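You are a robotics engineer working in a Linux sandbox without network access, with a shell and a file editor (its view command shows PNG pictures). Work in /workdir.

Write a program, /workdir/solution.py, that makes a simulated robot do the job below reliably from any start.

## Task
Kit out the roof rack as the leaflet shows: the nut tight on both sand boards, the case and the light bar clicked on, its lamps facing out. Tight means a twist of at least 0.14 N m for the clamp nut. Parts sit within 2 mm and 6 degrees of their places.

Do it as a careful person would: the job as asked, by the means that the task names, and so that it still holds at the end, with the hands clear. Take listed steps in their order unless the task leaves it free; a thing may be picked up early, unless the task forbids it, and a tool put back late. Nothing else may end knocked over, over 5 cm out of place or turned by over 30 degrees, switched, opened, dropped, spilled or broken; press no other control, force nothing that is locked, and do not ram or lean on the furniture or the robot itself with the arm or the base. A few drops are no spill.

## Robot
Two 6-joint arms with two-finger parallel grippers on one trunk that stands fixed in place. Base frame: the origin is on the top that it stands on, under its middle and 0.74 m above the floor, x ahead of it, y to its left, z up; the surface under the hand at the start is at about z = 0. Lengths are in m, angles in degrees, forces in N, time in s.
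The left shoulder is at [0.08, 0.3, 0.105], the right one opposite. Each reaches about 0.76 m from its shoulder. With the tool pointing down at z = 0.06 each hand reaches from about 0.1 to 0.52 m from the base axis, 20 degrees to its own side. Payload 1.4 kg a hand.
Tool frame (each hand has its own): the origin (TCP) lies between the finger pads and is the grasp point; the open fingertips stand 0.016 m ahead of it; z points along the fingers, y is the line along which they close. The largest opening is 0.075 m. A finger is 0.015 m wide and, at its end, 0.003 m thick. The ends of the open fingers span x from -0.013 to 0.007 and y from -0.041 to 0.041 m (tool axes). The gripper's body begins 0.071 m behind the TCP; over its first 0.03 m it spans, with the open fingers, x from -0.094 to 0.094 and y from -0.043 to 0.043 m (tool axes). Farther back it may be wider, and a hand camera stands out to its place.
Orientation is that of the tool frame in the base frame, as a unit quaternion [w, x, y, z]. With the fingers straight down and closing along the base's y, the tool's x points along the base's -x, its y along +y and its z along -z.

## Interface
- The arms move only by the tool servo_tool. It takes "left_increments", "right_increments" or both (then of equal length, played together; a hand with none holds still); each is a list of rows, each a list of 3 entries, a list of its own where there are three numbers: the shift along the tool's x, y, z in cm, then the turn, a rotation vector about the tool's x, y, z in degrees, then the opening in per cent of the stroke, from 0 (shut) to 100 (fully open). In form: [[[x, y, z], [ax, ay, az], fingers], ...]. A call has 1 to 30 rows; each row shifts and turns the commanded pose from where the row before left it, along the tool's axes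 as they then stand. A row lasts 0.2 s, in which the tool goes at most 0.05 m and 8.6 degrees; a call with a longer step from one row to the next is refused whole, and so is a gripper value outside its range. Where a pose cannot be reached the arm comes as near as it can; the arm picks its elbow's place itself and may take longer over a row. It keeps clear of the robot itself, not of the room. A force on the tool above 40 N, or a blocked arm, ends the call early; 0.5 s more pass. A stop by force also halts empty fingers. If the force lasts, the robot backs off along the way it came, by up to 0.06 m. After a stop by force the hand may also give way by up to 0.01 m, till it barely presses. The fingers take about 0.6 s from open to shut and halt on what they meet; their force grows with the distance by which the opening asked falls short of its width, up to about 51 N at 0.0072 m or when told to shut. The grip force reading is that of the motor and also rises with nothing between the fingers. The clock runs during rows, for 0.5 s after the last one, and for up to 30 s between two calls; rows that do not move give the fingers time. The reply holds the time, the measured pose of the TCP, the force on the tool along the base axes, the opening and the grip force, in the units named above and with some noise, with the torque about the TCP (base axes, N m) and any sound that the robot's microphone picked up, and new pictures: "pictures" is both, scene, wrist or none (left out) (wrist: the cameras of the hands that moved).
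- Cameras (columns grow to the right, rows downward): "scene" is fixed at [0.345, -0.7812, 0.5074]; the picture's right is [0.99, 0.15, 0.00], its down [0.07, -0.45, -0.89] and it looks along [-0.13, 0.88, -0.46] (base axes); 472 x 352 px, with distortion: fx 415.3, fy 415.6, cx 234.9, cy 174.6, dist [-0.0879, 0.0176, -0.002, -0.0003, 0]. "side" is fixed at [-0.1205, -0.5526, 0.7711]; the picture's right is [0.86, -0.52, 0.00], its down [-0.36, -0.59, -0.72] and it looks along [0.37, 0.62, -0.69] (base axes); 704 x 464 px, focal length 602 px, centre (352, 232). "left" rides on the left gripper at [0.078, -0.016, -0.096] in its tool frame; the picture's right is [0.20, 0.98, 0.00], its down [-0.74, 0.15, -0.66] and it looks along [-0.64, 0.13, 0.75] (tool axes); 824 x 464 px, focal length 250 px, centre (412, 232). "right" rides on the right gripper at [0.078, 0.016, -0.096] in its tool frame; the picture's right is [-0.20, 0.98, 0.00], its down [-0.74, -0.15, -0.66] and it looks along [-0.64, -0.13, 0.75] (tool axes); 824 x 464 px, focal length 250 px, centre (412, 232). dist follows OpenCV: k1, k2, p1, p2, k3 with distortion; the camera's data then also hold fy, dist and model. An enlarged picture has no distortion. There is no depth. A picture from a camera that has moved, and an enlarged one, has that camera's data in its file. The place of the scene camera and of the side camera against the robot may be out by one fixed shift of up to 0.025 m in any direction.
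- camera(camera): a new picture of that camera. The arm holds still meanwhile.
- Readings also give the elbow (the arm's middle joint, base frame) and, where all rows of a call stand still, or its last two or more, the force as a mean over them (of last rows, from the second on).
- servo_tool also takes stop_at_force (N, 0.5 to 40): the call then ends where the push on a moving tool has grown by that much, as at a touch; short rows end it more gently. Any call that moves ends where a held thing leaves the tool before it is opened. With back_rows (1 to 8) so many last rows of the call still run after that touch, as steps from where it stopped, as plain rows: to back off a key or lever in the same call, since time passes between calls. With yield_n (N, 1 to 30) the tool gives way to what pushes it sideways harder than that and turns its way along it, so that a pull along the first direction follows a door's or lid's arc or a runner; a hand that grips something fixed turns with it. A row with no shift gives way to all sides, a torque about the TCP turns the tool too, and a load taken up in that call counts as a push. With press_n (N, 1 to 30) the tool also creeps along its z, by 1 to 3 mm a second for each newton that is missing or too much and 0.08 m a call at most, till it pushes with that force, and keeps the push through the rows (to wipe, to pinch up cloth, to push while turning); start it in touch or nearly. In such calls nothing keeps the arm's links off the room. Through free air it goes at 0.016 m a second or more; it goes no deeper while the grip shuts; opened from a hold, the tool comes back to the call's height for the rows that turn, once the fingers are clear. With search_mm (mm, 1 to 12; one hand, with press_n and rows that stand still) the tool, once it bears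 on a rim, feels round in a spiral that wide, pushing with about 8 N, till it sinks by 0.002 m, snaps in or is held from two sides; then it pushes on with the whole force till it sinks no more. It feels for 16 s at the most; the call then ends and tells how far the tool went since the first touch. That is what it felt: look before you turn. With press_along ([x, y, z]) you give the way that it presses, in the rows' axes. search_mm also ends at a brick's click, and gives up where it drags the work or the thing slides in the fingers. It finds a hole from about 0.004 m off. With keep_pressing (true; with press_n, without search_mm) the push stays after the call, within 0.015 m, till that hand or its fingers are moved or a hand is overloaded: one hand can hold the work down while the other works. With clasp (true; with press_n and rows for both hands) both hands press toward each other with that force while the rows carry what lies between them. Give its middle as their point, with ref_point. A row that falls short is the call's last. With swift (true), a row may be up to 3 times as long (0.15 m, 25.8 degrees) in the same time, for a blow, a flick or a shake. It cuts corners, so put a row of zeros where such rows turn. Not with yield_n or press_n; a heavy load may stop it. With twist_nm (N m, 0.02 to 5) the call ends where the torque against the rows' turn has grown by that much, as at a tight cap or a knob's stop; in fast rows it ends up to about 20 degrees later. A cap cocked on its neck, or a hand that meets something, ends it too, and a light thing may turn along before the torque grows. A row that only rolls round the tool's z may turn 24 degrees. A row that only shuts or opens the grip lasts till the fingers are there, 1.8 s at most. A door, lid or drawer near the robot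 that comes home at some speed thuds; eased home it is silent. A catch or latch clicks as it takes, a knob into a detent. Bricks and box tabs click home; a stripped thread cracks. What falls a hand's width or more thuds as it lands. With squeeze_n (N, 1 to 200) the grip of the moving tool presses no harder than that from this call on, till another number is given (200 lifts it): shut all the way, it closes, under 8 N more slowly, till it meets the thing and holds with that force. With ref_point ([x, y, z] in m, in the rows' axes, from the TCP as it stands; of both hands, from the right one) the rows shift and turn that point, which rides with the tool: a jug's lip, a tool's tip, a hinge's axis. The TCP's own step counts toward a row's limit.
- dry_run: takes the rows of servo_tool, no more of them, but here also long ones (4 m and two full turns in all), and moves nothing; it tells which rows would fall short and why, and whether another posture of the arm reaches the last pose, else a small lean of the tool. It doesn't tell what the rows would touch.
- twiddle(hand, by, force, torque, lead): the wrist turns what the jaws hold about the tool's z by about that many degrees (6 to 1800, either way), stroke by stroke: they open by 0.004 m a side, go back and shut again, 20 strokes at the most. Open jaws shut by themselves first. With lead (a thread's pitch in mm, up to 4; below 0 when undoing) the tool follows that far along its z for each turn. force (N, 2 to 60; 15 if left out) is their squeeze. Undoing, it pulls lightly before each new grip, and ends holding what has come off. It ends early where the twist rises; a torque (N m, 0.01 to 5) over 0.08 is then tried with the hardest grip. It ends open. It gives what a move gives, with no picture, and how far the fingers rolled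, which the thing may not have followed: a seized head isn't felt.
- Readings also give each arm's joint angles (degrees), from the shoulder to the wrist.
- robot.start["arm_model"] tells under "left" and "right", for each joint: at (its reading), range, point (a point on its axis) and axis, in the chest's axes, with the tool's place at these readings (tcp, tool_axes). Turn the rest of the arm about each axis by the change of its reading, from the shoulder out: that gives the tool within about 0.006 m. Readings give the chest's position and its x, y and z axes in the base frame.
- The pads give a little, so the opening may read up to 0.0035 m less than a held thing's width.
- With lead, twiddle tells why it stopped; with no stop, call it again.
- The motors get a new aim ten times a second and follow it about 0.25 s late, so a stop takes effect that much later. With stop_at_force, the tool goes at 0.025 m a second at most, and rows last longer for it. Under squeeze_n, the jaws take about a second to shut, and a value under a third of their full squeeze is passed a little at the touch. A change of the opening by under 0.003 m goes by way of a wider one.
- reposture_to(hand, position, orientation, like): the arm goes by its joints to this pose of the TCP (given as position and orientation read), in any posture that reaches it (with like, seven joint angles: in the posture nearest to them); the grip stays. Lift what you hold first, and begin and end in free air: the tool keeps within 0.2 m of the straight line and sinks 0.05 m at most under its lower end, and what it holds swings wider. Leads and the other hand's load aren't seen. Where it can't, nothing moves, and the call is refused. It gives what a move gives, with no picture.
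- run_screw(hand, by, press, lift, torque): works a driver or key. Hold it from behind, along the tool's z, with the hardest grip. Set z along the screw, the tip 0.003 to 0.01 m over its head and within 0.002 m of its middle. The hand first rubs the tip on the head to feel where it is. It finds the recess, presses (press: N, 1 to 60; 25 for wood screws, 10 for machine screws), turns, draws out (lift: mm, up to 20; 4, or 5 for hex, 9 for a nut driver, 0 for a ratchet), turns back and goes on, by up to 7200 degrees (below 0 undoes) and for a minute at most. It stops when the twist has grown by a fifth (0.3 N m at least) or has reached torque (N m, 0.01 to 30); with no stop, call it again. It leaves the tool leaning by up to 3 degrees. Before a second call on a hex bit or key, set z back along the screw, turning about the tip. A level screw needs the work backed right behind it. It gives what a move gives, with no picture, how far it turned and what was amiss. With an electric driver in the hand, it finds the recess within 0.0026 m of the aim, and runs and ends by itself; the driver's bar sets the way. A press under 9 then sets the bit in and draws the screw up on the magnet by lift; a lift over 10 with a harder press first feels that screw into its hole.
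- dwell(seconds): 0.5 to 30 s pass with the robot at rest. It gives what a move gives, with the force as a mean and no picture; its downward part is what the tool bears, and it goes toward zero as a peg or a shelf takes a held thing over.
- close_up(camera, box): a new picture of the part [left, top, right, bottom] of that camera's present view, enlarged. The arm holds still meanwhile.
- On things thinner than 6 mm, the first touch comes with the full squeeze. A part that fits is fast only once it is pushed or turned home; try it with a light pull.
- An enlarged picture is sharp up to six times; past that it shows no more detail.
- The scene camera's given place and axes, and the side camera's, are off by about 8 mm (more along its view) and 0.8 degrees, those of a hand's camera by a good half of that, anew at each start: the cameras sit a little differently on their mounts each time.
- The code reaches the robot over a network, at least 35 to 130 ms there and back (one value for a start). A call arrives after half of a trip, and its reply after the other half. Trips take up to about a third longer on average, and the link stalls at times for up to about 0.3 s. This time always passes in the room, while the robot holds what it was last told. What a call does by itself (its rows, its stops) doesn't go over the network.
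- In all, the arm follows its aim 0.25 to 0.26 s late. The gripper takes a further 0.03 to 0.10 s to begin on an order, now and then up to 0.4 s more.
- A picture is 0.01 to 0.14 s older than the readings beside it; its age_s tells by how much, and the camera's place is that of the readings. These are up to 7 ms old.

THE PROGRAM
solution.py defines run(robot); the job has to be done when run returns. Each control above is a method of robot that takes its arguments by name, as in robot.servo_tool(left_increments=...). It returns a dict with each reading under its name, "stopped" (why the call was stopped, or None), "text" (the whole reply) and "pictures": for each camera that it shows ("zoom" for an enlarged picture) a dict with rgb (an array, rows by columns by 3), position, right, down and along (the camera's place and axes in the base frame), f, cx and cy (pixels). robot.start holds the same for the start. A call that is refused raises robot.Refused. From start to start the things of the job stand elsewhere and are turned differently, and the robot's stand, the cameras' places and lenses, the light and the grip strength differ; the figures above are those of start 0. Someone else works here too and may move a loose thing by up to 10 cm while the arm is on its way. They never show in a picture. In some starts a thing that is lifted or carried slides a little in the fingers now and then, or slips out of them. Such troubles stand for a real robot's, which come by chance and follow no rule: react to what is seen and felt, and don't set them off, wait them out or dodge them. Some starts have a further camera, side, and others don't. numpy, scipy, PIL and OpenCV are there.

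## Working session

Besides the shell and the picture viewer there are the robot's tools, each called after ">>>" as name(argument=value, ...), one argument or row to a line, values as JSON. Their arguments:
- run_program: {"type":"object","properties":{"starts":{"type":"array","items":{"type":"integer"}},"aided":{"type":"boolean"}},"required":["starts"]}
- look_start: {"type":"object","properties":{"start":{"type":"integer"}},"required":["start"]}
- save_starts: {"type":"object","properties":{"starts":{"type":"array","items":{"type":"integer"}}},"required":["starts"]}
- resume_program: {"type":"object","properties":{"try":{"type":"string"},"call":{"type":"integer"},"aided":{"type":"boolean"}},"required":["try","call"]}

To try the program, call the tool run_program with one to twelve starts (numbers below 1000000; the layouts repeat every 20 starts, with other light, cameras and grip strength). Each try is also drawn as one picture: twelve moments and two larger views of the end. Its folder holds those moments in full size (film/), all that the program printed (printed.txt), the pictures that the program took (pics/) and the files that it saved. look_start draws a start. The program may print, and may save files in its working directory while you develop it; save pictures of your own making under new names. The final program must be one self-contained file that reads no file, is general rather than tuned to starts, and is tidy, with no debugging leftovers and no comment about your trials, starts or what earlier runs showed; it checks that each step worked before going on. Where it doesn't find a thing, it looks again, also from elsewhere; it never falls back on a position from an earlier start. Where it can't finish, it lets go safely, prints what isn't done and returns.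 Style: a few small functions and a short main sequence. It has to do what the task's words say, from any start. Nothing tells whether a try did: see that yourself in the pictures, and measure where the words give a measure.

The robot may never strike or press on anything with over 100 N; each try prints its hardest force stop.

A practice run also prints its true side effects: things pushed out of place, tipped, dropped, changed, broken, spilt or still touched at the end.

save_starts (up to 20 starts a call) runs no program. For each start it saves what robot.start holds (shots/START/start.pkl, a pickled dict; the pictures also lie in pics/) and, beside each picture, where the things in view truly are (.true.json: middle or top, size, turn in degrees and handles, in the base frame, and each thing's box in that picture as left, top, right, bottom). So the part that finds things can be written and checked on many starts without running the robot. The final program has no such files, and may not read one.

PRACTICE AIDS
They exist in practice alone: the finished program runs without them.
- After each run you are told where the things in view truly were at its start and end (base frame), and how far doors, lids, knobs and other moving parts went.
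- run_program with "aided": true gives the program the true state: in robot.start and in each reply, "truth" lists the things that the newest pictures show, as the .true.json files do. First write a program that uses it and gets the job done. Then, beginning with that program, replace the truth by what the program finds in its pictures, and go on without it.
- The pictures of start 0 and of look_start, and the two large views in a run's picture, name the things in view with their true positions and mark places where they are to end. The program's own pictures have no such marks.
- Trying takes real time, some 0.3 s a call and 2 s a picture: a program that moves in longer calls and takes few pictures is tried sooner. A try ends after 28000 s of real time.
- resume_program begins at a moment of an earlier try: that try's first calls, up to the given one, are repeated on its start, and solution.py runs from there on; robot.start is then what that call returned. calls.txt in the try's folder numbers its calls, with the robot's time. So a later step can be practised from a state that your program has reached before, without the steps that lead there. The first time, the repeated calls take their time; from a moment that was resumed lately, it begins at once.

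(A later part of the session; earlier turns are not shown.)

```bash
cd /workdir; cat src/a_geom.py src/b_vision.py
```

```text
from collections import namedtuple
from functools import cache, cached_property
from itertools import islice, product, takewhile

import cv2
import numpy as np
from scipy.optimize import least_squares
from scipy.spatial.transform import Rotation

# Lengths are in mm and angles in degrees. A pose is a 4 x 4 matrix.

# ---------------------------------------------------------------- geometry


def pose(shift=(0, 0, 0), turn=(0, 0, 0)):
    T = np.eye(4)
    T[:3, :3], T[:3, 3] = cv2.Rodrigues(np.radians(turn))[0], shift
    return T


def rigid(axes, metres):
    T = np.eye(4)
    T[:3, :3], T[:3, 3] = Rotation.from_matrix(axes).as_matrix(), np.multiply(metres, 1000)
    return T


def upright(x, y, z=0, yaw=0):
    return pose((x, y, z), (0, 0, yaw))


def twist(T):
    """The shift and the turn of a pose, as six numbers."""
    return np.r_[T[:3, 3], np.degrees(Rotation.from_matrix(T[:3, :3]).as_rotvec())]


def inv(T):
    return np.linalg.inv(T)


def apply(T, points):
    return np.asarray(points, float) @ T[:3, :3].T + T[:3, 3]


def unit(v):
    return v / (np.linalg.norm(v, axis=-1, keepdims=True) + 1e-12)


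def dot(a, b):
    return (a * b).sum(-1)


def yaw_of(T):
    return np.degrees(np.arctan2(T[1, 0], T[0, 0]))


def tilt_of(T):
    return np.degrees(np.arccos(np.clip(T[2, 2], -1, 1)))


def apart(A, B):
    return np.linalg.norm(A[:2, 3] - B[:2, 3])


def wrap(angle, period=360):
    return (angle + period / 2) % period - period / 2


def rect(w, l, z, x=0, y=0):
    return np.array([(x + i * w / 2, y + j * l / 2, z) for i, j in ((-1, -1), (1, -1), (1, 1), (-1, 1))])


def panel(w, low, high, x, y):
    return np.array([(x - w / 2, y, low), (x + w / 2, y, low), (x + w / 2, y, high), (x - w / 2, y, high)])


def circle(d, z, x=0, y=0, n=24):
    a = np.arange(n) * 2 * np.pi / n
    r = d / (1 + np.cos(np.pi / n))
    return np.c_[x + r * np.cos(a), y + r * np.sin(a), np.full(n, z)]


# ------------------------------------------------------------ shape models

# A tone tells how the logarithm of red, green and blue rises into a surface.
LIGHT, DARK = (.4, .4, .4), (-.4, -.4, -.4)
RED, GREEN, BLUE, YELLOW = (1, -.5, -.5), (-1, 2, -1), (-1, 0, 1), (1, 1, -2)
ANY = (0, 0, 0)


class Shape:
    """Convex solids, which hide things, and points along the edges that a camera can find."""

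    def __init__(self, spacing=2.0):
        self.spacing = spacing
        self.solids, self.rings, self.rows = [], [], np.zeros((0, 17))

    def edge(self, a, b, face, other, tone, radius=0, owner=-1):
        n = max(1, int(np.linalg.norm(b - a) / self.spacing + .37))
        points = a + np.outer((np.arange(n) + .5) / n, b - a)
        rest = np.r_[unit(b - a), face, other, tone, radius, owner]
        self.rows = np.vstack([self.rows, np.c_[points, np.tile(rest, (n, 1))]])

    def solid(self, rings, tone=None, radius=0):
        """A solid through a stack of rings, grown by a radius; with a tone, its outline is sought."""
        rings = np.array(rings, float)
        middle, after = rings.mean((0, 1)), np.roll(rings, -1, 1)
        sides = unit(np.cross(after[1:] - rings[:-1], rings[1:] - after[:-1]))
        sides *= np.sign(dot(sides, rings[1:] - middle))[..., None]
        caps = [unit(np.cross(r, np.roll(r, -1, 0)).sum(0)) for r in (rings[0], rings[-1])]
        caps = [c * np.sign(c @ (r[0] - middle)) for c, r in zip(caps, (rings[0], rings[-1]))]
        bands = [np.broadcast_to(caps[0], sides[0].shape), *sides, np.broadcast_to(caps[1], sides[0].shape)]
        for i, j in np.ndindex(rings.shape[:2]) if tone else ():
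            style = tone, radius, len(self.solids)
            self.edge(rings[i, j], after[i, j], bands[i][j], bands[i + 1][j], *style)
            if i:
                self.edge(rings[i - 1, j], rings[i, j], bands[i][j - 1], bands[i][j], *style)
        normals, corners = np.vstack([*sides, caps]), rings.reshape(-1, 3)
        self.solids.append((normals, (normals @ corners.T).max(1) + radius, tone))
        self.rings.append(rings + radius * np.sign(rings - middle))
        return self

    def box(self, w, l, low, high, tone=None, radius=0, x=0, y=0):
        w, l = w - 2 * radius, l - 2 * radius
        return self.solid([rect(w, l, low + radius, x, y), rect(w, l, high - radius, x, y)], tone, radius)

    def post(self, d, low, high, tone=None, x=0, y=0, n=24):
        return self.solid([circle(d, low, x, y, n), circle(d, high, x, y, n)], tone)

    def patch(self, ring, tone, face=(0, 0, 1)):
        """The border of a flat patch on a face."""
        for a, b in zip(ring, np.roll(ring, -1, 0)):
            out = unit(np.cross(b - a, face))
            self.edge(a, b, face, out * np.sign(out @ (a - ring.mean(0))), tone)
        return self

    def hoop(self, d, z, way, tone):
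        """The upper (way 1) or lower (way -1) border of a band round a post."""
        ring = circle(d, z)
        for a, b in zip(ring, np.roll(ring, -1, 0)):
            self.edge(a, b, unit((a + b) * (1, 1, 0)), (0, 0, way), tone)
        return self

    @cached_property
    def skin(self):
        """Points all over the sides of the solids."""
        points = []
        for rings in self.rings:
            step = max(6, np.ptp(rings) / 14)
            for low, high in zip(rings, rings[1:]):
                for ring in np.linspace(low, high, 2 + int(np.abs(high - low).max() / step)):
                    points += [np.linspace(a, b, 1 + int(np.abs(b - a).max() / step), endpoint=False)
                               for a, b in zip(ring, np.roll(ring, -1, 0))]
        return np.vstack(points)

    @cached_property
    def bounds(self):
        corners = np.vstack([rings.reshape(-1, 3) for rings in self.rings])
        return np.array([corners.min(0), corners.max(0)])

    def distance(self, points, most=40):
        """How near the points come to the solids; below zero inside."""
        points = points[((points > self.bounds[0] - most) & (points < self.bounds[1] + most)).all(1)]
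        return min((points @ normals.T - offsets).max(1).min(initial=most) for normals, offsets, _ in self.solids)


def entry(solid, eye, points, margin=0):
    """Where the rays from the eye enter a solid, as a share of the way to the points."""
    normals, offsets, _ = solid
    rate = (points - eye) @ normals.T
    share = (offsets + margin - normals @ eye) / np.where(rate == 0, 1e-9, rate)
    enter, leave = np.where(rate < 0, share, 0).max(1), np.where(rate < 0, np.inf, share).min(1)
    return np.where(enter < leave, enter, np.inf)


# ------------------------------------------------------------------ vision

CELL = 2
TABLE_GRID = np.stack(np.broadcast_arrays(*np.ogrid[-130:680:CELL, -660:660:CELL], 15.), -1)
Fit = namedtuple("Fit", "pose share support")


class View:
    """A picture, the pose of its camera, and the shapes (with poses) that may hide things in it.

    In a lenient view an edge of the wrong tone counts too, though for less."""

    def __init__(self, picture, camera, screens=(), lenient=False):
        self.rgb = cv2.GaussianBlur(picture["rgb"].astype(np.float32), (0, 0), .6)
        self.log = np.log(self.rgb + 10)
        self.f, self.centre = picture["f"], np.array([picture["cx"], picture["cy"]]) - .5
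        self.size = np.array(self.rgb.shape[1::-1])
        self.camera, self.screens, self.lenient, self.slopes = camera, list(screens), lenient, {}

    def pixels(self, points):
        c = apply(inv(self.camera), points)
        return c[..., :2] / np.maximum(c[..., 2:], 1) * self.f + self.centre

    def shows(self, pixels, border=3):
        return ((pixels > border) & (pixels < self.size - 1 - border)).all(-1)

    def hidden(self, points, margin=1.5):
        hidden = np.zeros(len(points), bool)
        for shape, T in self.screens:
            eye, local = apply(inv(T), self.camera[:3, 3]), apply(inv(T), points)
            for solid in shape.solids:
                hidden |= entry(solid, eye, local, margin) < 1
        return hidden

    def tone_at(self, points, tone):
        return np.median(cv2.remap(self.log, np.float32([self.pixels(points)]), None, cv2.INTER_LINEAR) @ tone)

    def slope(self, tone, blur):
        """How a tone changes across the blurred picture."""
        if (tone, blur) not in self.slopes:
            level = cv2.GaussianBlur(self.log @ np.float32(tone if any(tone) else LIGHT), (0, 0), blur)
            self.slopes[tone, blur] = np.dstack(np.gradient(level)[::-1]) * 2.5 * blur
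        return self.slopes[tone, blur]

    def from_above(self):
        """The picture laid out on the table's grid, and the cells that it shows well."""
        pixels, coarse = self.pixels(TABLE_GRID), TABLE_GRID[1::3, 1::3]
        shown = self.shows(pixels[1::3, 1::3], 6) & (unit(coarse - self.camera[:3, 3])[..., 2] < -.5)
        shown[shown] = ~self.hidden(coarse[shown], 4)
        plan = cv2.remap(self.log, np.float32(pixels), None, cv2.INTER_LINEAR, borderMode=cv2.BORDER_REPLICATE)
        return plan, shown.repeat(3, 0).repeat(3, 1)


def blobs(plan, shown, tone, width, count):
    """The table's spots, narrower than the width, that stand out most in a tone: each as a pose along its length."""
    level, window = cv2.GaussianBlur(plan @ np.float32(tone), (0, 0), 1), np.ones((width // CELL | 1,) * 2)
    rise = np.where(shown, level - cv2.dilate(cv2.erode(np.where(shown, level, 99), window), window), 0)
    for _ in range(count):
        peak = rise.argmax()
        if rise.flat[peak] < .15:
            return
        labels = cv2.connectedComponents(np.uint8(rise > .6 * rise.flat[peak]))[1]
        blob = labels == labels.flat[peak]
        rise[cv2.dilate(np.uint8(blob), np.ones((9, 9))) > 0] = 0
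        (x, y), sides, yaw = cv2.minAreaRect(np.float32(TABLE_GRID[blob][:, :2]))
        yield upright(x, y, 0, yaw + 90 * (sides[1] > sides[0])), max(sides) + CELL


def rounds(plan, shown, radii, count):
    """The table's spots round which edges run at each of the radii."""
    slope = (np.dstack(np.gradient(plan.mean(2))) @ (1, 1j)) ** 2
    slope /= np.abs(slope) + .0015
    ray, level = np.indices((15, 15)).transpose(1, 2, 0) @ (CELL, CELL * 1j) - CELL * (7 + 7j), shown
    for radius in radii:
        band = np.exp(-.5 * (np.abs(ray) - radius) ** 2)
        ring = band / band.sum() * np.exp(2j * np.angle(ray))
        level = np.minimum(level, cv2.filter2D(slope.real, -1, ring.real) + cv2.filter2D(slope.imag, -1, ring.imag))
    for _ in range(count):
        x, y, _ = TABLE_GRID.reshape(-1, 3)[level.argmax()]
        level[np.hypot(TABLE_GRID[..., 0] - x, TABLE_GRID[..., 1] - y) < 15] = 0
        yield upright(x, y)


class Outline:
    """The points of a shape's edges that a view shows with the shape at pose T."""

    def __init__(self, view, shape, T):
        eye, rows = apply(inv(T), view.camera[:3, 3]), shape.rows
        front, other = (dot(rows[:, :3] - eye, rows[:, k:k + 3]) < 0 for k in (6, 9))
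        index = np.flatnonzero(np.where(rows[:, 16] < 0, front, front != other))
        point, along, face, other, tone, radius, owner = np.split(rows[index], [3, 6, 9, 12, 15, 16], 1)
        across = np.cross(along, unit(point - eye))
        out = unit(across) * np.sign(dot(across, other + face * (owner >= 0)))[:, None]
        point = point + radius * out
        probe = point + .5 * np.where(owner < 0, face, out)
        keep = view.shows(view.pixels(apply(T, point))) & ~view.hidden(apply(T, probe))
        for i, solid in enumerate(shape.solids):
            share = entry(solid, eye, probe)
            alike = (owner[:, 0] >= 0) & (solid[2] is None or (tone == solid[2]).all(1))
            keep &= (owner[:, 0] == i) | (share > 1) & ~(alike & np.isfinite(share))
        self.view, self.index, self.tone = view, index[keep], tone[keep]
        self.point, self.out = apply(T, point[keep]), out[keep] @ T[:3, :3].T
        flat = self.out @ view.camera[:3, :2]
        self.pixel, self.normal = view.pixels(self.point), unit(flat)
        self.gain = view.f / apply(inv(view.camera), self.point)[:, 2] / np.linalg.norm(flat, axis=1)
        self.weight = np.linalg.norm(across[keep], axis=1) ** 2

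    def slopes(self, frame):
        """How far each point moves along its normal, in pixels, with shifts and turns in a frame."""
        point, out = apply(inv(frame), self.point), self.out @ frame[:3, :3]
        return self.gain[:, None] * np.c_[out, np.radians(np.cross(point, out))]

    def crossings(self, reach):
        """Along each point's normal: the offsets of the picture's edges, and how well each suits."""
        steps, side = np.arange(-reach - 2, reach + 3), self.normal[:, ::-1] * (1, -1)
        grid = self.pixel[:, None] + steps[:, None] * self.normal[:, None]
        rgb = np.mean([cv2.remap(self.view.rgb, np.float32(grid + k * side[:, None]), None, cv2.INTER_LINEAR,
                                 borderMode=cv2.BORDER_REPLICATE) for k in (-1.5, 0, 1.5)], 0)
        sharp = np.linalg.norm(rgb[:, 2:] - rgb[:, :-2], axis=2)
        before, here, after = sharp[:, :-2], sharp[:, 1:-1], sharp[:, 2:]
        rise = np.log(rgb[:, :-4] + 10) - np.log(rgb[:, 4:] + 10)
        step, contrast = dot(rise, self.tone[:, None]), np.abs(rise).mean(2) * 2
        step = np.where(self.tone.any(1)[:, None], np.maximum(step, np.minimum(contrast, .13 * self.view.lenient)), contrast)
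        suit = np.maximum(step - .04, 0) / (np.abs(step) + .2) * ((here >= before) & (here > after))
        return steps[2:-2] + np.clip((after - before) / (4 * here - 2 * before - 2 * after + 1e-6), -.5, .5), suit


def search(view, shape, T, spread, frame, tries=400):
    """Of many poses spread round T in a frame, the one whose outline best follows the blurred picture."""
    line = Outline(view, shape, T)
    if len(line.point) < 8:
        return T, 0
    pick = np.arange(0, len(line.point), 1 + len(line.point) // 120)
    points, tones, normals, weights = apply(inv(frame), line.point[pick]), line.tone[pick], line.normal[pick], line.weight[pick]
    span = min(np.median(np.linalg.norm(line.slopes(frame) * spread, axis=1)) / 2.5, np.ptp(line.pixel) / 8)
    random, best = np.random.default_rng(0), np.zeros((1, 6))
    for shrink in (1, .4, .15):
        moves = np.vstack([best, best[random.integers(len(best), size=tries)]
                           + random.normal(size=(tries, 6)) * spread * shrink])
        turns = Rotation.from_rotvec(np.radians(moves[:, 3:])).as_matrix()
        pixels = view.pixels(apply(frame, points @ turns.transpose(0, 2, 1) + moves[:, None, :3]))
        u, v = np.moveaxis(np.clip(pixels.round(), 0, view.size - 1).astype(int), 2, 0)
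        blur, score = 2 ** round(np.log2(np.clip(span * shrink ** .6, 1, 8))), 0
        for tone in {tuple(t) for t in tones}:
            own = (tones == tone).all(1)
            slope = view.slope(tone, blur)[v[:, own], u[:, own]]
            step = -dot(slope, normals[own])
            step = (step if any(tone) else np.abs(step)) * view.shows(pixels[:, own], 0)
            score = score + step / (np.linalg.norm(slope, axis=2) + .2) @ weights[own]
        score = score / weights.sum() - .004 * ((moves / spread) ** 2).sum(1)
        best = moves[np.argsort(-score)[:8]]
    return frame @ pose(best[0, :3], best[0, 3:]) @ inv(frame) @ T, score.max()


def refine(view, shape, T, prior, spread, frame, reaches=(8, 4, 2)):
    """Fits a pose to a view's edges, held to the prior by its spread in a frame.

    The fit tells the share of the outline that lies on fitting edges, and how many points do."""
    firmness = np.diag(1 / np.square(spread))
    for reach in reaches:
        line = Outline(view, shape, T)
        if len(line.point) < 8:
            return Fit(T, 0, 0)
        J, (offsets, suit) = line.slopes(frame), line.crossings(reach + 1)
        move, strayed, each = np.zeros(6), twist(inv(frame) @ T @ inv(prior) @ frame), np.arange(len(J))
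        for width in reach * np.array([.8, .6, .45, .35, .3]):
            misses = offsets - (J @ move)[:, None]
            best = (suit * np.exp(-.5 * (misses / (width + .5)) ** 2)).argmax(1)
            miss, found = misses[each, best], suit[each, best]
            w = line.weight * found / (1 + (miss / width) ** 2) ** 2 / (1 + width ** 2)
            move += np.linalg.solve(J.T * w @ J + firmness, J.T @ (w * miss) - firmness @ (strayed + move))
        T = frame @ pose(move[:3], move[3:]) @ inv(frame) @ T
    support = line.weight @ ((np.abs(miss) < np.maximum(1.2, line.gain / 4)) & (found > .15))
    return Fit(T, support / line.weight.sum(), support)


def match(view, shape, guesses, spread, frame=None, tries=1000, restarts=0):
    """The best fit of a shape near any of the guesses; the spread counts in a frame, or about the guess.

    While no fit is good, it starts again from scattered poses."""
    starts, random, spread = [], np.random.default_rng(0), np.array(spread)
    for guess in guesses:
        about = upright(*guess[:3, 3]) if frame is None else frame
        starts.append((*search(view, shape, guess, spread, about, tries), guess, about))
    starts.sort(key=lambda start: -start[1])
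    best = max((refine(view, shape, T, guess, spread, about) for T, _, guess, about in starts[:3]), key=evidence)
    for k in range(restarts):
        _, _, guess, about = starts[k % len(starts)]
        if k < len(starts):
            fit = refine(view, shape, guess, guess, spread, about, (4, 3, 2))
        elif best.share < max(.93 - k / 60, .76):
            T = about @ pose(*(random.normal(size=6) * spread * min(k / 20, 1.3)).reshape(2, 3)) @ inv(about) @ guess
            T = search(view, shape, T, spread / 4, about, 100)[0] if k % 2 else T
            fit = refine(view, shape, T, guess, spread, about, (12, 6, 3, 2))
        best = max(best, fit, key=evidence)
    return best


def evidence(fit):
    """The points on fitting edges less those that are not."""
    return fit.support * (2 - 1 / max(fit.share, .01))
```

```bash
cd /workdir; cat src/c_models.py
```

```text
# ------------------------------------------------------- the robot's shapes


@cache
def fingers(width):
    shape = Shape()
    for side in (1, -1):
        rings = [[(x, side * (width / 2 + y), z) for x, y in ((6, inner), (6, outer), (back, thin), (back, inner))]
                 for z, back, inner, outer, thin in ((15.7, -6, 0, 2.8, 2), (-10.2, -28.7, .75, 7.4, 3),
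                                                     (-71, -84.3, 4.8, 32.9, 6))]
        shape.solid(rings[:2], DARK).solid(rings[1:], DARK)
    shape.rows = shape.rows[shape.rows[:, 2] > -40]
    return shape.box(100, 100, -130, -71, x=-25)


WRIST = Shape().box(110, 92, -101, -62, x=-39).box(45, 50, -140, -85, x=82).post(165, -240, -135, x=-44, n=12)
TRUNK = (Shape().post(100, 0, 40, n=12).post(76, 0, 100, n=12).post(90, 0, 150, None, 60, 300, 12)
         .post(90, 0, 150, None, 60, -300, 12).solid([circle(50, 90, n=8), circle(56, 500, -150, n=8)]))

# -------------------------------------------------------- the job's shapes
# The rack's frame: on the table under the stud, with y towards the light bar and x across the deck.

DECK = 30
WELLS = (24.2, 42.2, -8, -114), (24.2, 42.2, 36, -114), (39.2, 51.2, 78, -56)
PEGS = (77.8, 3.2), (77.8, 47.3), (0, 91.8), (84.2, 91.8)


def rack_shape(slats):
    shape = Shape(2.5)
    for w, l, x, y in WELLS:
        shape.patch(rect(w, l, 39.6, x, y), LIGHT).patch(rect(w - 6.2, l - 6.2, 38, x, y), DARK)
        shape.box(w, l, DECK, 37.5, x=x, y=y)
    shape.patch(circle(21.4, 41.5, 90, -118), LIGHT).patch(circle(14.7, 39.9, 90, -118), DARK)
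    shape.post(21.5, DECK, 38, None, 90, -118, 8)
    for y, top, spot in ((-38, 48, 2.6), (0, 57, 4.1), (38, 48, 2.6)):
        shape.patch(rect(23.8, 11.9, 34, 0, y), LIGHT).box(25, 13, DECK, 33.9, y=y)
        shape.patch(circle(spot, top, 0, y, 8), LIGHT).post(7, 34, top - 1, y=y, n=8)
    for x, y in PEGS:
        shape.patch(circle(3.2, 33.8, x, y, 8), LIGHT)
    for x, y in product((-34.1, 118), (-156.2, 116.2)):
        shape.patch(circle(6.8, 10.3, x, y, 12), BLUE)
    shape.spacing = 8
    for x in 42 + 11.39 * np.arange(-6, 7) if slats else ():
        for side in (1, -1):
            ends = np.array([(x + 1.22 * side, y, 29.4) for y in (-135, 95)])
            shape.edge(*ends, (0, 0, 1), (side, 0, 0), DARK)
    shape.spacing = 4
    shape.box(163.6, 254, 25.7, 28.5, DARK, x=42, y=-19.3).box(175.3, 288.2, .4, 8.3, YELLOW, x=41.9, y=-20)
    shape.box(150, 240, 8, 26, x=42, y=-20).box(162, 5, 38, 43, x=42, y=-143.5)
    return shape.box(5, 215, 38, 43, x=-36.5, y=-38).box(5, 215, 38, 43, x=120.5, y=-38)


def board_shape():
    shape = Shape().box(111.9, 31.7, 0, 6, RED, .5)
    for x in (-38, 0, 38):
        shape.patch(circle(6.9, 6, x, 0, 12), DARK)
    return shape


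def nut_shape():
    shape = Shape(1.5).solid([circle(19.55, .6), circle(19.55, 11.2)], ANY)
    return shape.patch(circle(18.8, 12), ANY).patch(circle(8.7, 12, n=16), ANY)


def bar_shape():
    """Its glossy ends mirror the table, so its length is taken from its top and its stripe."""
    shape = Shape(3).box(127.6, 15.5, 0, 20.2, DARK)
    shape.patch(rect(128, 15, 20.2), DARK).patch(rect(122.2, 5.25, 20.9, 0, 5.7), YELLOW)
    y, z, along, owner = shape.rows[:, [1, 2, 3, 16]].T
    lengthwise = (np.abs(along) > .9) & ((owner == 0) & ((y < 0) | (z < 1)) | (z > 20.5))
    ends = shape.rows[(np.abs(along) < .1) & (owner < 0)]
    shape.rows = np.vstack([shape.rows[lengthwise], ends, ends[ends[:, 2] > 20.5].repeat(4, 0)])
    return shape.box(122, 2, 6, 17, y=8)


def case_shape():
    shape = Shape().box(70.1, 44.1, 0, 22, YELLOW, .8).box(71.9, 45.8, 22, 30.5, YELLOW, 2.7)
    for x, y in product((-20, 20), (-23, 23)):
        shape.patch(panel(6, 15.4, 27.6, x, y), DARK, (0, np.sign(y), 0))
    return shape


def cool_box_shape():
    shape = Shape(1.5).box(43.7, 31.3, .2, 27, BLUE, 1.8).box(45, 33, 25.4, 32.3, LIGHT, 2)
    for x, y in product((-11, 11), (-16.7, 16.7)):
        shape.patch(panel(5.9, 20.1, 28.4, x, y), DARK, (0, np.sign(y), 0))
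    return shape


def can_shape(tone):
    side = (-15.75, 1.4), (15.75, 1.4), (15.75, 33.3), (7.15, 38.7), (-15.75, 38.7)
    shape = Shape(1.5).solid([[(x, y, z) for x, z in side] for y in (-6.9, 6.9)], tone, 1.4)
    cap = [apply(pose((14.9, 0, 40.9), (0, 33, 0)), circle(6.8, z, n=16)) for z in (-4.7, 0)]
    return shape.box(22, 15, 39, 47.5, x=-5).solid(cap, DARK)


def extinguisher_shape():
    shape = Shape(1.5).solid([circle(d, z) for d, z in ((13, 0), (14, .7), (14, 30.1), (12.2, 34), (6, 36.5))], RED)
    shape.rows = shape.rows[np.abs(shape.rows[:, 2] - 20) > 7.5]
    shape.hoop(14, 14.2, 1, RED).hoop(14, 25.9, -1, RED).post(5.6, 35, 41.5, n=8)
    return shape.box(9.7, 2.2, 43.2, 44.6, DARK, x=2)


def leaflet_shape():
    face = np.array([(0, -210, 1), (0, 210, 1), (134, 210, 265), (134, -210, 265)])
    shape = Shape(8).solid([rect(190, 416, 0, 97), rect(2, 416, 260, 135)])
    return shape.patch(face, LIGHT, unit(np.array([-265, 0, 134])))


RACK_ROUGH, RACK, LEAFLET = rack_shape(False), rack_shape(True), leaflet_shape()


class Part:
    """A part of the kit. In its own frame it stands on z = 0 with its length along x.

    place: its pose on the rack; turns: the yaws at which it looks the same; entry: how far above its place it
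    meets its mount; grips: the ways to hold it, the best first, as yaws of the hand, width and height of the fingertips;
    squeeze: the force to hold it with; thread: how far above its place it rests before it is screwed down."""

    def __init__(self, name, shape, tones, place, turns, entry, grips, squeeze=30, clicks=False, thread=0):
        self.name, self.shape, self.tones, self.place, self.turns = name, shape, tones, upright(*place), turns
        self.entry, self.grips, self.squeeze, self.clicks, self.thread = entry, grips, squeeze, clicks, thread
        self.size, self.leans = np.ptp(shape.bounds, axis=0), (0,) if thread else (0, 12, 22, 30, 34, 38, 45)
        self.doubts = (0,) if len(turns) > 1 else (0, 180) if self.size[0] > 25 else range(0, 360, 15)
        self.over = shape.bounds[1, 2] - grips[0][2] + 7
        self.rests, self.mistaken, self.pose, self.done = [np.eye(4)], [], None, False

    @property
    def places(self):
        return [self.place @ upright(0, 0, 0, turn) for turn in self.turns]


def kit():
    """The parts in the leaflet's order."""
    any_way, sides, ends = range(0, 360, 30), (0, 180), (90, 270)
    can_grips = [(sides, 16.6, 20), (ends, 34.3, 20), (ends, 34.3, 28)]
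    boards = [Part(f"{nth} sand board", board_shape(), [RED], (0, 0, z, 90), (0, 180), 57 - z, [(sides, 31.7, 1.5)])
              for nth, z in (("first", 34), ("second", 40))]
    for board in boards:
        board.rests.insert(0, upright(0, 0, 14))
    return boards + [
        Part("clamp nut", nut_shape(), [], (0, 0, 46, 0), any_way, 11,
             [(any_way, 19.5, 3)], thread=5.5),
        Part("light bar", bar_shape(), [YELLOW, DARK], (42.1, 91.9, DECK, 0), (0,), 5, [(sides, 16, 9)], clicks=True),
        Part("cargo case", case_shape(), [YELLOW], (77.8, 25.2, DECK, 90), (0, 180), 5, [(sides, 45.8, 13)], 14, True),
        Part("cool box", cool_box_shape(), [BLUE, LIGHT], (78, -56, DECK, 90), (0, 180), 10,
             [(sides, 33, 16), (ends, 45, 16)], 14),
        Part("green jerry can", can_shape(GREEN), [GREEN], (36, -114, DECK, 90), (0,), 10, can_grips, 20),
        Part("red jerry can", can_shape(RED), [RED], (-8, -114, DECK, 90), (0,), 10, can_grips, 20),
        Part("extinguisher", extinguisher_shape(), [RED], (90, -118, DECK, -90), (0,), 12,
             [(any_way, 14, 18)], 20)]
```

```bash
cd /workdir; cat src/d_arm.py
```

```text
# -------------------------------------------------------------------- arms

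DOWN = pose(turn=(0, 180, 0))
STROKE, CAMERA = 75, (78.2, 16.2, -96.3)
MOVING = [0, 1, 3, 4, 5, 6]
BACK_OFF = np.array([1.2, -1.3, -1.5, 2, .8, 1])
HAND_BALLS = np.array([(84, 21, -122, 18), (-40, 0, -108, 72), (-36, 0, -190, 71), (0, 48, -42, 18), (0, -48, -42, 18),
                       (-84, 51, -60, 20), (-84, -51, -60, 20), (-10, 30, -9, 12), (-10, -30, -9, 12)])
BODY_RODS = np.array([(0, 0, 90, -135, 0, 410, 19), (0, 0, 0, 0, 0, 56, 54), (60, -300, 0, 0, 0, 56, 68),
                      (60, 300, 0, 0, 0, 56, 84), (73, 315, 105, 0, 0, 264, 50)])
Held = namedtuple("Held", "part pose width origin")


class Trouble(Exception):
    """A step did not work."""


def raised(T, height):
    return pose((0, 0, height)) @ T


def backed(T, distance):
    return T @ pose((0, 0, -distance))


def gap(points, radii, rods):
    """The least distance between balls and rods; a rod is given by its start, its way and its radius."""
    reach, ways = points[:, None] - rods[:, :3], rods[:, 3:6]
    reach -= ways * np.clip(dot(reach, ways) / dot(ways, ways), 0, 1)[..., None]
    return (np.linalg.norm(reach, axis=2) - radii - rods[:, 6]).min()


def camera_pose(picture):
    return rigid(np.transpose([picture[axis] for axis in ("right", "down", "along")]), picture["position"])


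class Arm:
    """One arm with its gripper and camera. Its poses are true ones: the readings with the joints' offsets."""

    def __init__(self, robot, side):
        self.robot, self.side, self.opening, self.held, self.barred = robot, side, STROKE, None, []
        model, chest = robot.start["arm_model"][side], robot.start["chest position"]
        self.zero, self.limits, points, axes = (np.array(model[k])[MOVING] for k in ("at", "range", "point", "axis"))
        self.points, self.axes, self.offsets = (points + chest) * 1000, unit(axes), np.zeros(6)
        self.at_zero = rigid(np.transpose(model["tool_axes"]), np.add(model["tcp"], chest))
        self.base, self.inward = self.points[0, :2], -np.sign(self.points[0, 1])
        self.take(robot.start)
        self.picture = robot.start["pictures"][side]
        self.given_mount = inv(self.tool) @ camera_pose(self.picture)
        self.given_mount[:3, 3] = np.multiply(CAMERA, (1, self.inward, 1))
        self.bias = pose((self.tool @ self.given_mount - camera_pose(self.picture))[:3, 3])
        view, here = View(self.picture, self.given_mount), np.eye(4)
        self.mount = inv(match(view, fingers(STROKE), [here], (5, 4, 5, .4, .4, .4), here).pose) @ self.given_mount

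    def take(self, reply):
        """Keeps a reply's readings."""
        read = {key[len(self.side) + 1:]: value for key, value in reply.items() if key.startswith(self.side)}
        tool = rigid(Rotation.from_quat(np.roll(read["orientation"], -1)).as_matrix(), read["position"])
        self.joints = self.converge(tool, np.array(read["joint angles"])[MOVING])[0]
        self.reply, self.width = reply, read["width"] * 1000
        return reply

    @property
    def tool(self):
        return self.pose_at(self.joints)

    def pose_at(self, joints):
        return self.forward(joints + self.offsets)[0]

    def forward(self, joints):
        """The tool's pose at these joint angles, how it moves with each of them, and where the joints are."""
        T, points, axes = np.eye(4), np.zeros((6, 3)), np.zeros((6, 3))
        for i, (point, axis) in enumerate(zip(self.points, self.axes)):
            points[i], axes[i] = apply(T, point), T[:3, :3] @ axis
            turn = pose(turn=axis * (joints[i] - self.zero[i]))
            turn[:3, 3] = point - turn[:3, :3] @ point
            T = T @ turn
        T = T @ self.at_zero
        return T, np.c_[np.radians(np.cross(axes, T[:3, 3] - points)), axes].T, points

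    def converge(self, T, joints):
        for _ in range(15):
            now, slopes, _ = self.forward(joints)
            error = np.r_[T[:3, 3] - now[:3, 3], twist(T @ inv(now))[3:]]
            if np.abs(error).max() < .01:
                return joints, True
            step = np.linalg.solve(slopes.T @ slopes + 1e-3 * np.eye(6), slopes.T @ error)
            joints = joints + step * min(1, 30 / np.abs(step).max())
        return joints, False

    def bearing(self, T):
        return np.degrees(np.arctan2(*(T[:2, 3] - self.base)[::-1]))

    def limbs(self, joints):
        """The middles of the hand's balls and of the joints, mirrored to the robot's right side."""
        (tool, _, points), mirror = self.forward(joints), (1, self.inward, 1)
        return apply(tool, HAND_BALLS[:, :3] * mirror) * mirror, points * mirror

    def room(self, joints):
        """How far the hand and the forearm keep from the rest of the robot, and from poses that were barred."""
        hand, (_, shoulder, elbow, wrist, *_) = self.limbs(joints)
        return min(gap(hand, HAND_BALLS[:, 3:], np.vstack([BODY_RODS, np.r_[shoulder, elbow - shoulder, 44]])),
                   gap(np.linspace(elbow, wrist, 7), 33, BODY_RODS[:1]),
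                   *(max(0, np.linalg.norm(hand - barred, axis=1).max() - 25) for barred in self.barred))

    def bar(self, joints):
        self.barred.append(self.limbs(joints)[0])

    def slack(self, joints):
        """How far the joints are from their limits, or from bringing the hand too near the robot."""
        return min(*joints - self.limits[:, 0], *self.limits[:, 1] - joints, self.room(joints) / 2 + 2)

    def solve(self, T, margin=3):
        """The joint readings for a pose of the tool; None if it is out of reach."""
        swing, roll = self.bearing(T), wrap(yaw_of(T @ DOWN) - self.bearing(T))
        if np.linalg.norm(backed(T, 250)[:2, 3] - self.base) > 540:
            return None
        joints, reached = self.converge(T, np.r_[swing * self.axes[0, 2], self.zero[1:5], roll * self.axes[5, 2]])
        return joints - self.offsets if reached and self.slack(joints - self.offsets) > margin else None

    def polar(self, bearing, radius, z, roll=0, lean=0):
        """A pose of the tool about the arm's base; the bearing and the roll count inward."""
        swing = upright(*self.base, 0, bearing * self.inward)
        return swing @ pose((radius, 0, z), (0, -lean, 0)) @ upright(0, 0, 0, roll * self.inward) @ DOWN

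    def path(self, stations, stride, start):
        """Joint angles in small steps from a start through the stations."""
        path = []
        for before, after in zip((start, *stations), stations):
            move = twist(inv(self.pose_at(before)) @ self.pose_at(after))
            size = max(np.abs(after - before).max(), np.linalg.norm(move[3:]), np.linalg.norm(move[:3]) / 5)
            path += list(np.linspace(before, after, 2 + int(size / stride))[1:])
        return path

    def increments(self, rows):
        return {self.side + "_increments": [[list(row[:3] / 10), list(row[3:]), 100 * self.opening / STROKE]
                                            for row in rows]}

    def servo(self, rows, **options):
        """Plays rows of shifts and turns, and tells why the arm was stopped, if it was."""
        for i in range(0, len(rows), 30):
            stopped = self.take(self.robot.servo_tool(**self.increments(rows[i:i + 30]), **options))["stopped"]
            if self.held and self.width < self.held.width - 5:
                part, T, self.held = self.held.part, self.tool @ self.held.pose, None
                part.pose = upright(*T[:2, 3], 0, yaw_of(T))
                raise Trouble(f"the {part.name} slipped out of the fingers")
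            if "would meet" in self.reply["text"]:
                self.bar(self.joints)
                raise Trouble(f"the {self.side} arm would meet the robot")
            if stopped:
                return stopped
        return None

    def move(self, stations, stride=8, start=None):
        """Moves the command as from the start, by default the present joints, through the stations."""
        if any(joints is None for joints in stations):
            raise Trouble("a pose is out of reach")
        start, rows = self.joints if start is None else start, []
        for move in self.steps([start, *self.path(stations, stride, start)]):
            pieces = 1 + int(max(np.linalg.norm(move[:3]) / 49, np.linalg.norm(move[3:]) / 8.5))
            rows += [move / pieces] * pieces
        if stopped := self.servo(rows):
            raise Trouble(f"the {self.side} arm was stopped: {stopped}")

    def steps(self, path):
        poses = [self.forward(joints)[0] for joints in path]
        return [twist(inv(before) @ after) for before, after in zip(poses, poses[1:])]

    def passes(self, stations):
        """Whether the arm can go through the stations without meeting the robot."""
        path = [self.joints, *self.path(stations, 8, self.joints)]
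        rows = self.steps(path[:-1:1 + len(path) // 30] + path[-1:])
        return min(map(self.room, path)) > 35 or "would meet" not in self.robot.dry_run(**self.increments(rows))["text"]

    def line(self, T):
        """Stations along the straight way to a pose, as far as the arm reaches."""
        move = twist(inv(self.tool) @ T)
        shares = np.linspace(0, 1, 2 + int(np.linalg.norm(move[:3]) / 15))[1:]
        stations = (self.solve(self.tool @ pose(move[:3] * share, move[3:] * share), .3) for share in shares)
        return list(takewhile(lambda joints: joints is not None, stations)) or [None]

    def withdraw(self, T):
        """Goes straight to a pose above, making up for what the joints' friction holds back."""
        for _ in range(2):
            if T[2, 3] - self.tool[2, 3] > 9:
                self.move(self.line(T), 3)

    def settle(self, T, tolerance):
        """Brings the tool over a pose, coming down the same way each time so that the joints' friction acts alike."""
        goal = self.solve(T, .3)
        if goal is None:
            raise Trouble("a pose is out of reach")
        back = np.clip(goal + BACK_OFF, *(self.limits + (.3, -.3)).T)
        for trust in (1, 1, .6, .5, .4, .4):
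            self.move([back, back, goal], 1.5, goal + trust * (self.joints - goal))
            if np.linalg.norm((self.tool - T)[:3, 3] * (1, 1, .3)) < tolerance:
                break

    def grip(self, opening):
        self.opening = min(opening, STROKE)
        self.servo([np.zeros(6)] * 3)

    def squeeze(self, force):
        self.opening = 0
        self.servo([np.zeros(6)] * 8, squeeze_n=force)

    def press(self, force, rows):
        """Presses straight down, and tells whether something clicked."""
        self.servo([np.zeros(6)] * rows, press_n=force, press_along=list(-self.tool[2, :3]))
        return any(sound in self.reply["text"] for sound in ("snap", "click"))

    def shoot(self, points=None):
        """A new picture; with points, enlarged to the part of the view that holds them."""
        if points is None:
            return self.shot(self.robot.camera(camera=self.side)["pictures"][self.side])
        whole = View(self.picture, self.tool @ self.mount)
        pixels = np.clip(whole.pixels(points), 0, whole.size)
        half = whole.size / 2 * np.clip(((np.ptp(pixels, axis=0) + 20) / whole.size).max(), .2, 1)
        middle = np.clip((pixels.min(0) + pixels.max(0)) / 2, half, whole.size - half)
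        box = [int(edge) for edge in (*middle - half, *middle + half)]
        return self.shot(self.robot.close_up(camera=self.side, box=box)["pictures"]["zoom"])

    def shot(self, picture):
        self.joints = self.converge(self.bias @ camera_pose(picture) @ inv(self.given_mount), self.joints)[0]
        return Shot(self, self.joints, round(self.width), picture)


class Shot:
    """A picture with the state of the arm that took it."""

    def __init__(self, arm, joints, width, picture):
        self.arm, self.joints, self.width, self.picture = arm, joints, width, picture

    @property
    def tool(self):
        return self.arm.pose_at(self.joints)

    def view(self, screens=(), lenient=False):
        return View(self.picture, self.tool @ self.arm.mount, [(fingers(self.width), self.tool), *screens], lenient)
```

```bash
cd /workdir; cat src/e_scene.py
```

```text
# --------------------------------------------------------------- the scene

ARM_ERROR = np.array([.7, .7, .7, 2.5, 2.5, 2.5])


class Scene:
    """What is known of the table: the rack, the leaflets and the parts."""

    def __init__(self, arms):
        self.arms, self.parts = arms, kit()
        self.rack, self.leaflets, self.sightings, self.room = None, [], [], 0

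    def things(self, but=None):
        """The shapes that stand on the table, with their poses."""
        things = [(part.shape, part.pose) for part in self.parts if part.pose is not None]
        things += [(LEAFLET, T) for T in self.leaflets] + [(TRUNK, np.eye(4))]
        things += [(RACK, self.rack)] if self.rack is not None else []
        return [thing for thing in things if thing[0] is not but]

    def arms_near(self, T):
        return sorted(self.arms, key=lambda arm: np.linalg.norm(T[:2, 3] - arm.base))

    def find_rack(self, shots):
        """Takes the darkest area of the deck's size for the rack, and fits it in each picture."""
        if self.rack is None:
            dark = 0
            for plan, shown in (shot.view(self.things()).from_above() for shot in shots):
                dark += shown * np.sign(np.percentile(plan.mean(2)[shown], 80) - .55 - plan.mean(2))
            deck = cv2.blur(np.clip(dark, -1, 1), (252 // CELL, 162 // CELL)) - (TABLE_GRID[..., 0] < 120)
            guess = upright(*TABLE_GRID.reshape(-1, 3)[deck.argmax(), :2] - (42, -20))
        else:
            guess = self.rack
        for shot in shots:
            guesses = [guess @ upright(0, 0, 0, yaw) for yaw in (0, -8, 8)]
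            view, frame = shot.view(self.things(RACK)), upright(*shot.tool[:3, 3])
            fit = match(view, RACK_ROUGH, guesses, (9, 9, 6, 2.5, 2.5, 4), frame, 1500)
            if fit.share > .7 and fit.support > 200:
                self.sightings.append((shot.arm, shot.joints, inv(shot.tool) @ fit.pose))
        if self.sightings:
            self.calibrate(guess)

    def calibrate(self, guess):
        """Fits the rack's place and the joints' offsets to all sightings of the rack."""
        def misfit(x):
            rack, offsets = upright(*x[:2], 0, x[2]), dict(zip(self.arms, x[3:].reshape(2, 6)))
            misses = [twist(inv(arm.forward(joints + offsets[arm])[0]) @ rack @ inv(seen)) / (1.5, 1.5, 1.5, .5, .5, .5)
                      for arm, joints, seen in self.sightings]
            return np.r_[np.ravel(misses), x[3:] / np.tile(ARM_ERROR, 2)]

        x = least_squares(misfit, np.r_[guess[:2, 3], yaw_of(guess), np.zeros(12)], loss="soft_l1", f_scale=2).x
        self.rack = upright(*x[:2], 0, x[2])
        for arm, offsets in zip(self.arms, x[3:].reshape(2, 6)):
            arm.offsets = offsets

    def find_leaflets(self, shots):
        """Fits leaning sheets along the back of the table."""
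        guesses = [self.rack @ upright(215, y) for y in range(-150, 800, 90)]
        fits = [match(view, LEAFLET, guesses, (20, 35, 3, 1, 1, 4), tries=500)
                for view in (shot.view([(RACK, self.rack)]) for shot in shots)]
        for fit in sorted(fits, key=evidence, reverse=True):
            if evidence(fit) > 20 and all(apart(fit.pose, other) > 380 for other in self.leaflets):
                self.leaflets.append(upright(*fit.pose[:2, 3], 0, yaw_of(fit.pose)))

    def spot(self, shots, parts):
        """Gives each of the parts the best of its fits in the pictures, and notes where the table is bare."""
        fits = {part: [] for part in parts}
        for part in parts:
            part.pose = None
        for shot in shots:
            view = shot.view(self.things())
            plan, shown = view.from_above()
            edges = cv2.morphologyEx(cv2.medianBlur(plan, 5), cv2.MORPH_GRADIENT, np.ones((3, 3))).max(2) > .2
            self.room = np.maximum(self.room, CELL * cv2.distanceTransform(np.uint8(shown & ~edges), cv2.DIST_L2, 3))
            for part in parts:
                fits[part] += candidates(part, view, plan, shown)
        for part in parts:
            for fit in sorted(fits[part], key=evidence, reverse=True):
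                if self.vacant(fit.pose) and all(apart(fit.pose, T) > 20 for T in part.mistaken):
                    part.pose = fit.pose
                    break

    def bare_spots(self, part):
        """Poses at which a part has room to stand, the nearest first."""
        cells = TABLE_GRID[::18, ::18][self.room[::18, ::18] > 25]
        spots = [upright(x, y, 0, yaw) for x, y, _ in cells for yaw in range(0, 360, 60)
                 if 150 < x < 480 and abs(y) < 560 and all(np.hypot(*arm.base - (x, y)) > 190 for arm in self.arms)]
        for spot in sorted(spots, key=lambda spot: apart(spot, part.pose)):
            skin = apply(spot, part.shape.skin)
            room = self.room[tuple(((skin - TABLE_GRID[0, 0])[:, :2] // CELL).astype(int).T)].min()
            if room > 12 and all(shape.distance(apply(inv(T), skin)) > 15 for shape, T in self.things(part.shape)):
                yield spot

    def vacant(self, at):
        return all(part.shape.distance(apply(inv(part.pose), [at[:3, 3]])) > 14
                   for part in self.parts if part.pose is not None and not part.done)


def candidates(part, view, plan, shown):
    """A part's fair fits at the picture's blobs of its tones; without tones, at grey rings."""
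    length, width, height = part.size
    yaws = range(0, 360 // len(part.turns), 180 if length > 100 else 45) if length > 25 else [0]
    spots = [at for tone in part.tones for at, extent in blobs(plan, shown, tone, int(width + height + 12), 3)
             if .4 * length < extent < 1.3 * length + 2 * height]
    for at in spots if part.tones else rounds(plan, shown, (9.5, 4.3), 4):
        guesses = [at @ upright(0, 0, 0, yaw) @ rest for rest in part.rests for yaw in yaws]
        fit = match(view, part.shape, guesses, (7, 7, 2, 1, 1, 14), tries=300)
        if fit.share > .78 and (part.tones or view.tone_at(apply(fit.pose, circle(14, 12)), YELLOW) < .9):
            yield fit
```

```bash
cd /workdir; cat src/f_plan.py
```

```text
# ---------------------------------------------------------------- planning

CARRY, TIP = 135, 15.7
PARK = -50, 280, 200, 0, 15
GAPS = 22, 18, 14, 10
Plan = namedtuple("Plan", "score arm grasp width goal")
GIVES = sorted(product(range(-24, 25, 6), range(0, 13, 2)), key=lambda give: abs(give[0] + 1) + 2 * give[1])


def clearance(things, tool, opening, held=None):
    """How near the hand and its load come to the things."""
    points = [fingers(round(opening)).skin, WRIST.skin] + ([apply(held.pose, held.part.shape.skin)] if held else [])
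    points = apply(tool, np.vstack(points))
    table = (points[:, 2] + 5 - np.linalg.norm(points - tool[:3, 3], axis=1) / 10).min()
    return min(table, *(shape.distance(apply(inv(T), points)) for shape, T in things))


def widest(things, tool, width):
    """The opening of the fingers round a part of this width, as wide as the things near by allow."""
    openings = [min(width + extra, STROKE) for extra in GAPS]
    return next((opening for opening in openings if clearance(things, tool, opening) > 3), openings[-1])


def ascent(arm, T):
    """Stations from a pose up to the carrying height, leaning and drawing in or out where the arm must."""
    stations, given, radial = [], np.zeros(2), upright(*T[:3, 3], arm.bearing(T))
    for rise in np.arange(0, max(CARRY - T[2, 3], 0) + 15, 20):
        for shift, lean in given + GIVES:
            joints = arm.solve(radial @ pose((shift, 0, rise), (0, -lean, 0)) @ inv(radial) @ T, .3)
            if joints is not None and (arm.room(joints) > 10 or not rise):
                stations.append(joints)
                given = np.array([shift, lean])
                break
    return stations


def travel(scene, arm, T):
    """Takes the tool up, over everything and down to a pose, with the other arm out of the way."""
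    for other in scene.arms:
        if other is not arm and apart(other.tool, other.polar(*PARK)) > 40:
            cross(scene, other, other.polar(*PARK))
    cross(scene, arm, T)


def cross(scene, arm, T):
    up, down, things = ascent(arm, arm.tool) or [arm.joints], ascent(arm, T)[::-1], scene.things()
    if not down:
        raise Trouble("a pose is out of reach")
    ends = [(arm.bearing(E) * arm.inward, wrap(yaw_of(E @ DOWN) - arm.bearing(E)) * arm.inward) for E in (arm.tool, T)]
    detours = [[]] + [[arm.solve(arm.polar(bearing, radius, z, np.clip(roll, -105, 105), 12)) for bearing, roll in ends]
                      for radius, z in ((300, 170), (240, 190), (170, 190))]
    routes = [[up[-1], *detour, down[0]] for detour in detours if all(joints is not None for joints in detour)]
    margins = [min(22, *(min(clearance(things, arm.pose_at(joints), arm.width, arm.held), arm.room(joints) + 10)
                         for joints in arm.path(route[1:], 10, route[0]))) for route in routes]
    for _, route in sorted(zip(margins, routes), key=lambda pair: -pair[0]):
        if arm.passes(stations := up[1:] + route[1:] + down[1:]):
            return arm.move(stations)
    arm.bar(down[-1])
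    raise Trouble(f"the {arm.side} arm has no free way")


def outlook(scene, arm, target, distance, rolls):
    """A pose of the tool that points at a target from a distance, as upright as can be, with the earliest roll."""
    bearing, radius = arm.bearing(target) * arm.inward, np.linalg.norm(target[:2, 3] - arm.base)
    for lean, roll in product((0, 15, -15, 30, -30, 45), rolls):
        T = backed(arm.polar(bearing, radius, target[2, 3], roll, lean), distance)
        if arm.solve(T, 5) is not None and clearance(scene.things(), T, STROKE) > 15:
            return T
    return None


def ways_to_hold(arms, part):
    leans = sorted({side * lean for side in (1, -1) for lean in part.leans})
    for rank, (yaws, width, height) in enumerate(part.grips):
        for arm, yaw, lean in product(arms, yaws, leans):
            pads = upright(0, 0, height + 5 + 4 * abs(np.sin(np.radians(lean))), yaw) @ pose(turn=(0, lean, 0))
            yield Plan(-rank, arm, backed(pads @ DOWN, TIP - 5), width, None)


def rated(scene, part, plans, at, setting):
    """The plans whose hand can take a part from a pose or set it there; the best keep far from things and limits."""
    things, kept = scene.things(part.shape), []
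    for plan in plans:
        T = at @ plan.grasp
        ends = T, raised(T, 32) if setting else backed(T, part.over)
        stations = list(takewhile(lambda joints: joints is not None, map(plan.arm.solve, ends)))
        if len(stations) == 2 and (clear := min(clearance(things, end, plan.width + 9) for end in ends)) > 1:
            clear = clear if setting else max(0, clearance(things, T, min(plan.width + GAPS[0], STROKE)))
            low_view = max(0, T[2, 3] + 60 - (T @ plan.arm.mount)[2, 3]) / (4 if setting else 10)
            strain = tilt_of(T @ DOWN) / 12 + (stations[0][5] / 100) ** 2 + low_view
            score = min(clear, 7) + min(18, *map(plan.arm.slack, stations)) / 3 - strain
            kept.append(plan._replace(score=plan.score + score, goal=at if setting else plan.goal))
    return kept


def best_of(plans):
    return max(plans, key=lambda plan: plan.score, default=Plan(-np.inf, *[None] * 4))


def plan_move(scene, part, goals):
    """The best way to take a part to one of the goals, or else to a bare spot from which it can be taken there."""
    ways = list(ways_to_hold(scene.arms, part))
    picks = rated(scene, part, ways, part.pose, False)
    best = best_of(plan for goal in goals for plan in rated(scene, part, picks, goal, True))
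    if best.score > 12 or not picks:
        return best
    placings = [plan for goal in goals for plan in rated(scene, part, ways, goal, True)]
    for tried, spot in enumerate(islice(scene.bare_spots(part), 150)):
        if best.score > 16 - tried / 10:
            break
        first, second = best_of(rated(scene, part, picks, spot, True)), best_of(rated(scene, part, placings, spot, False))
        best = best_of([best, first._replace(score=min(first.score, second.score) - 6)])
    return best
```

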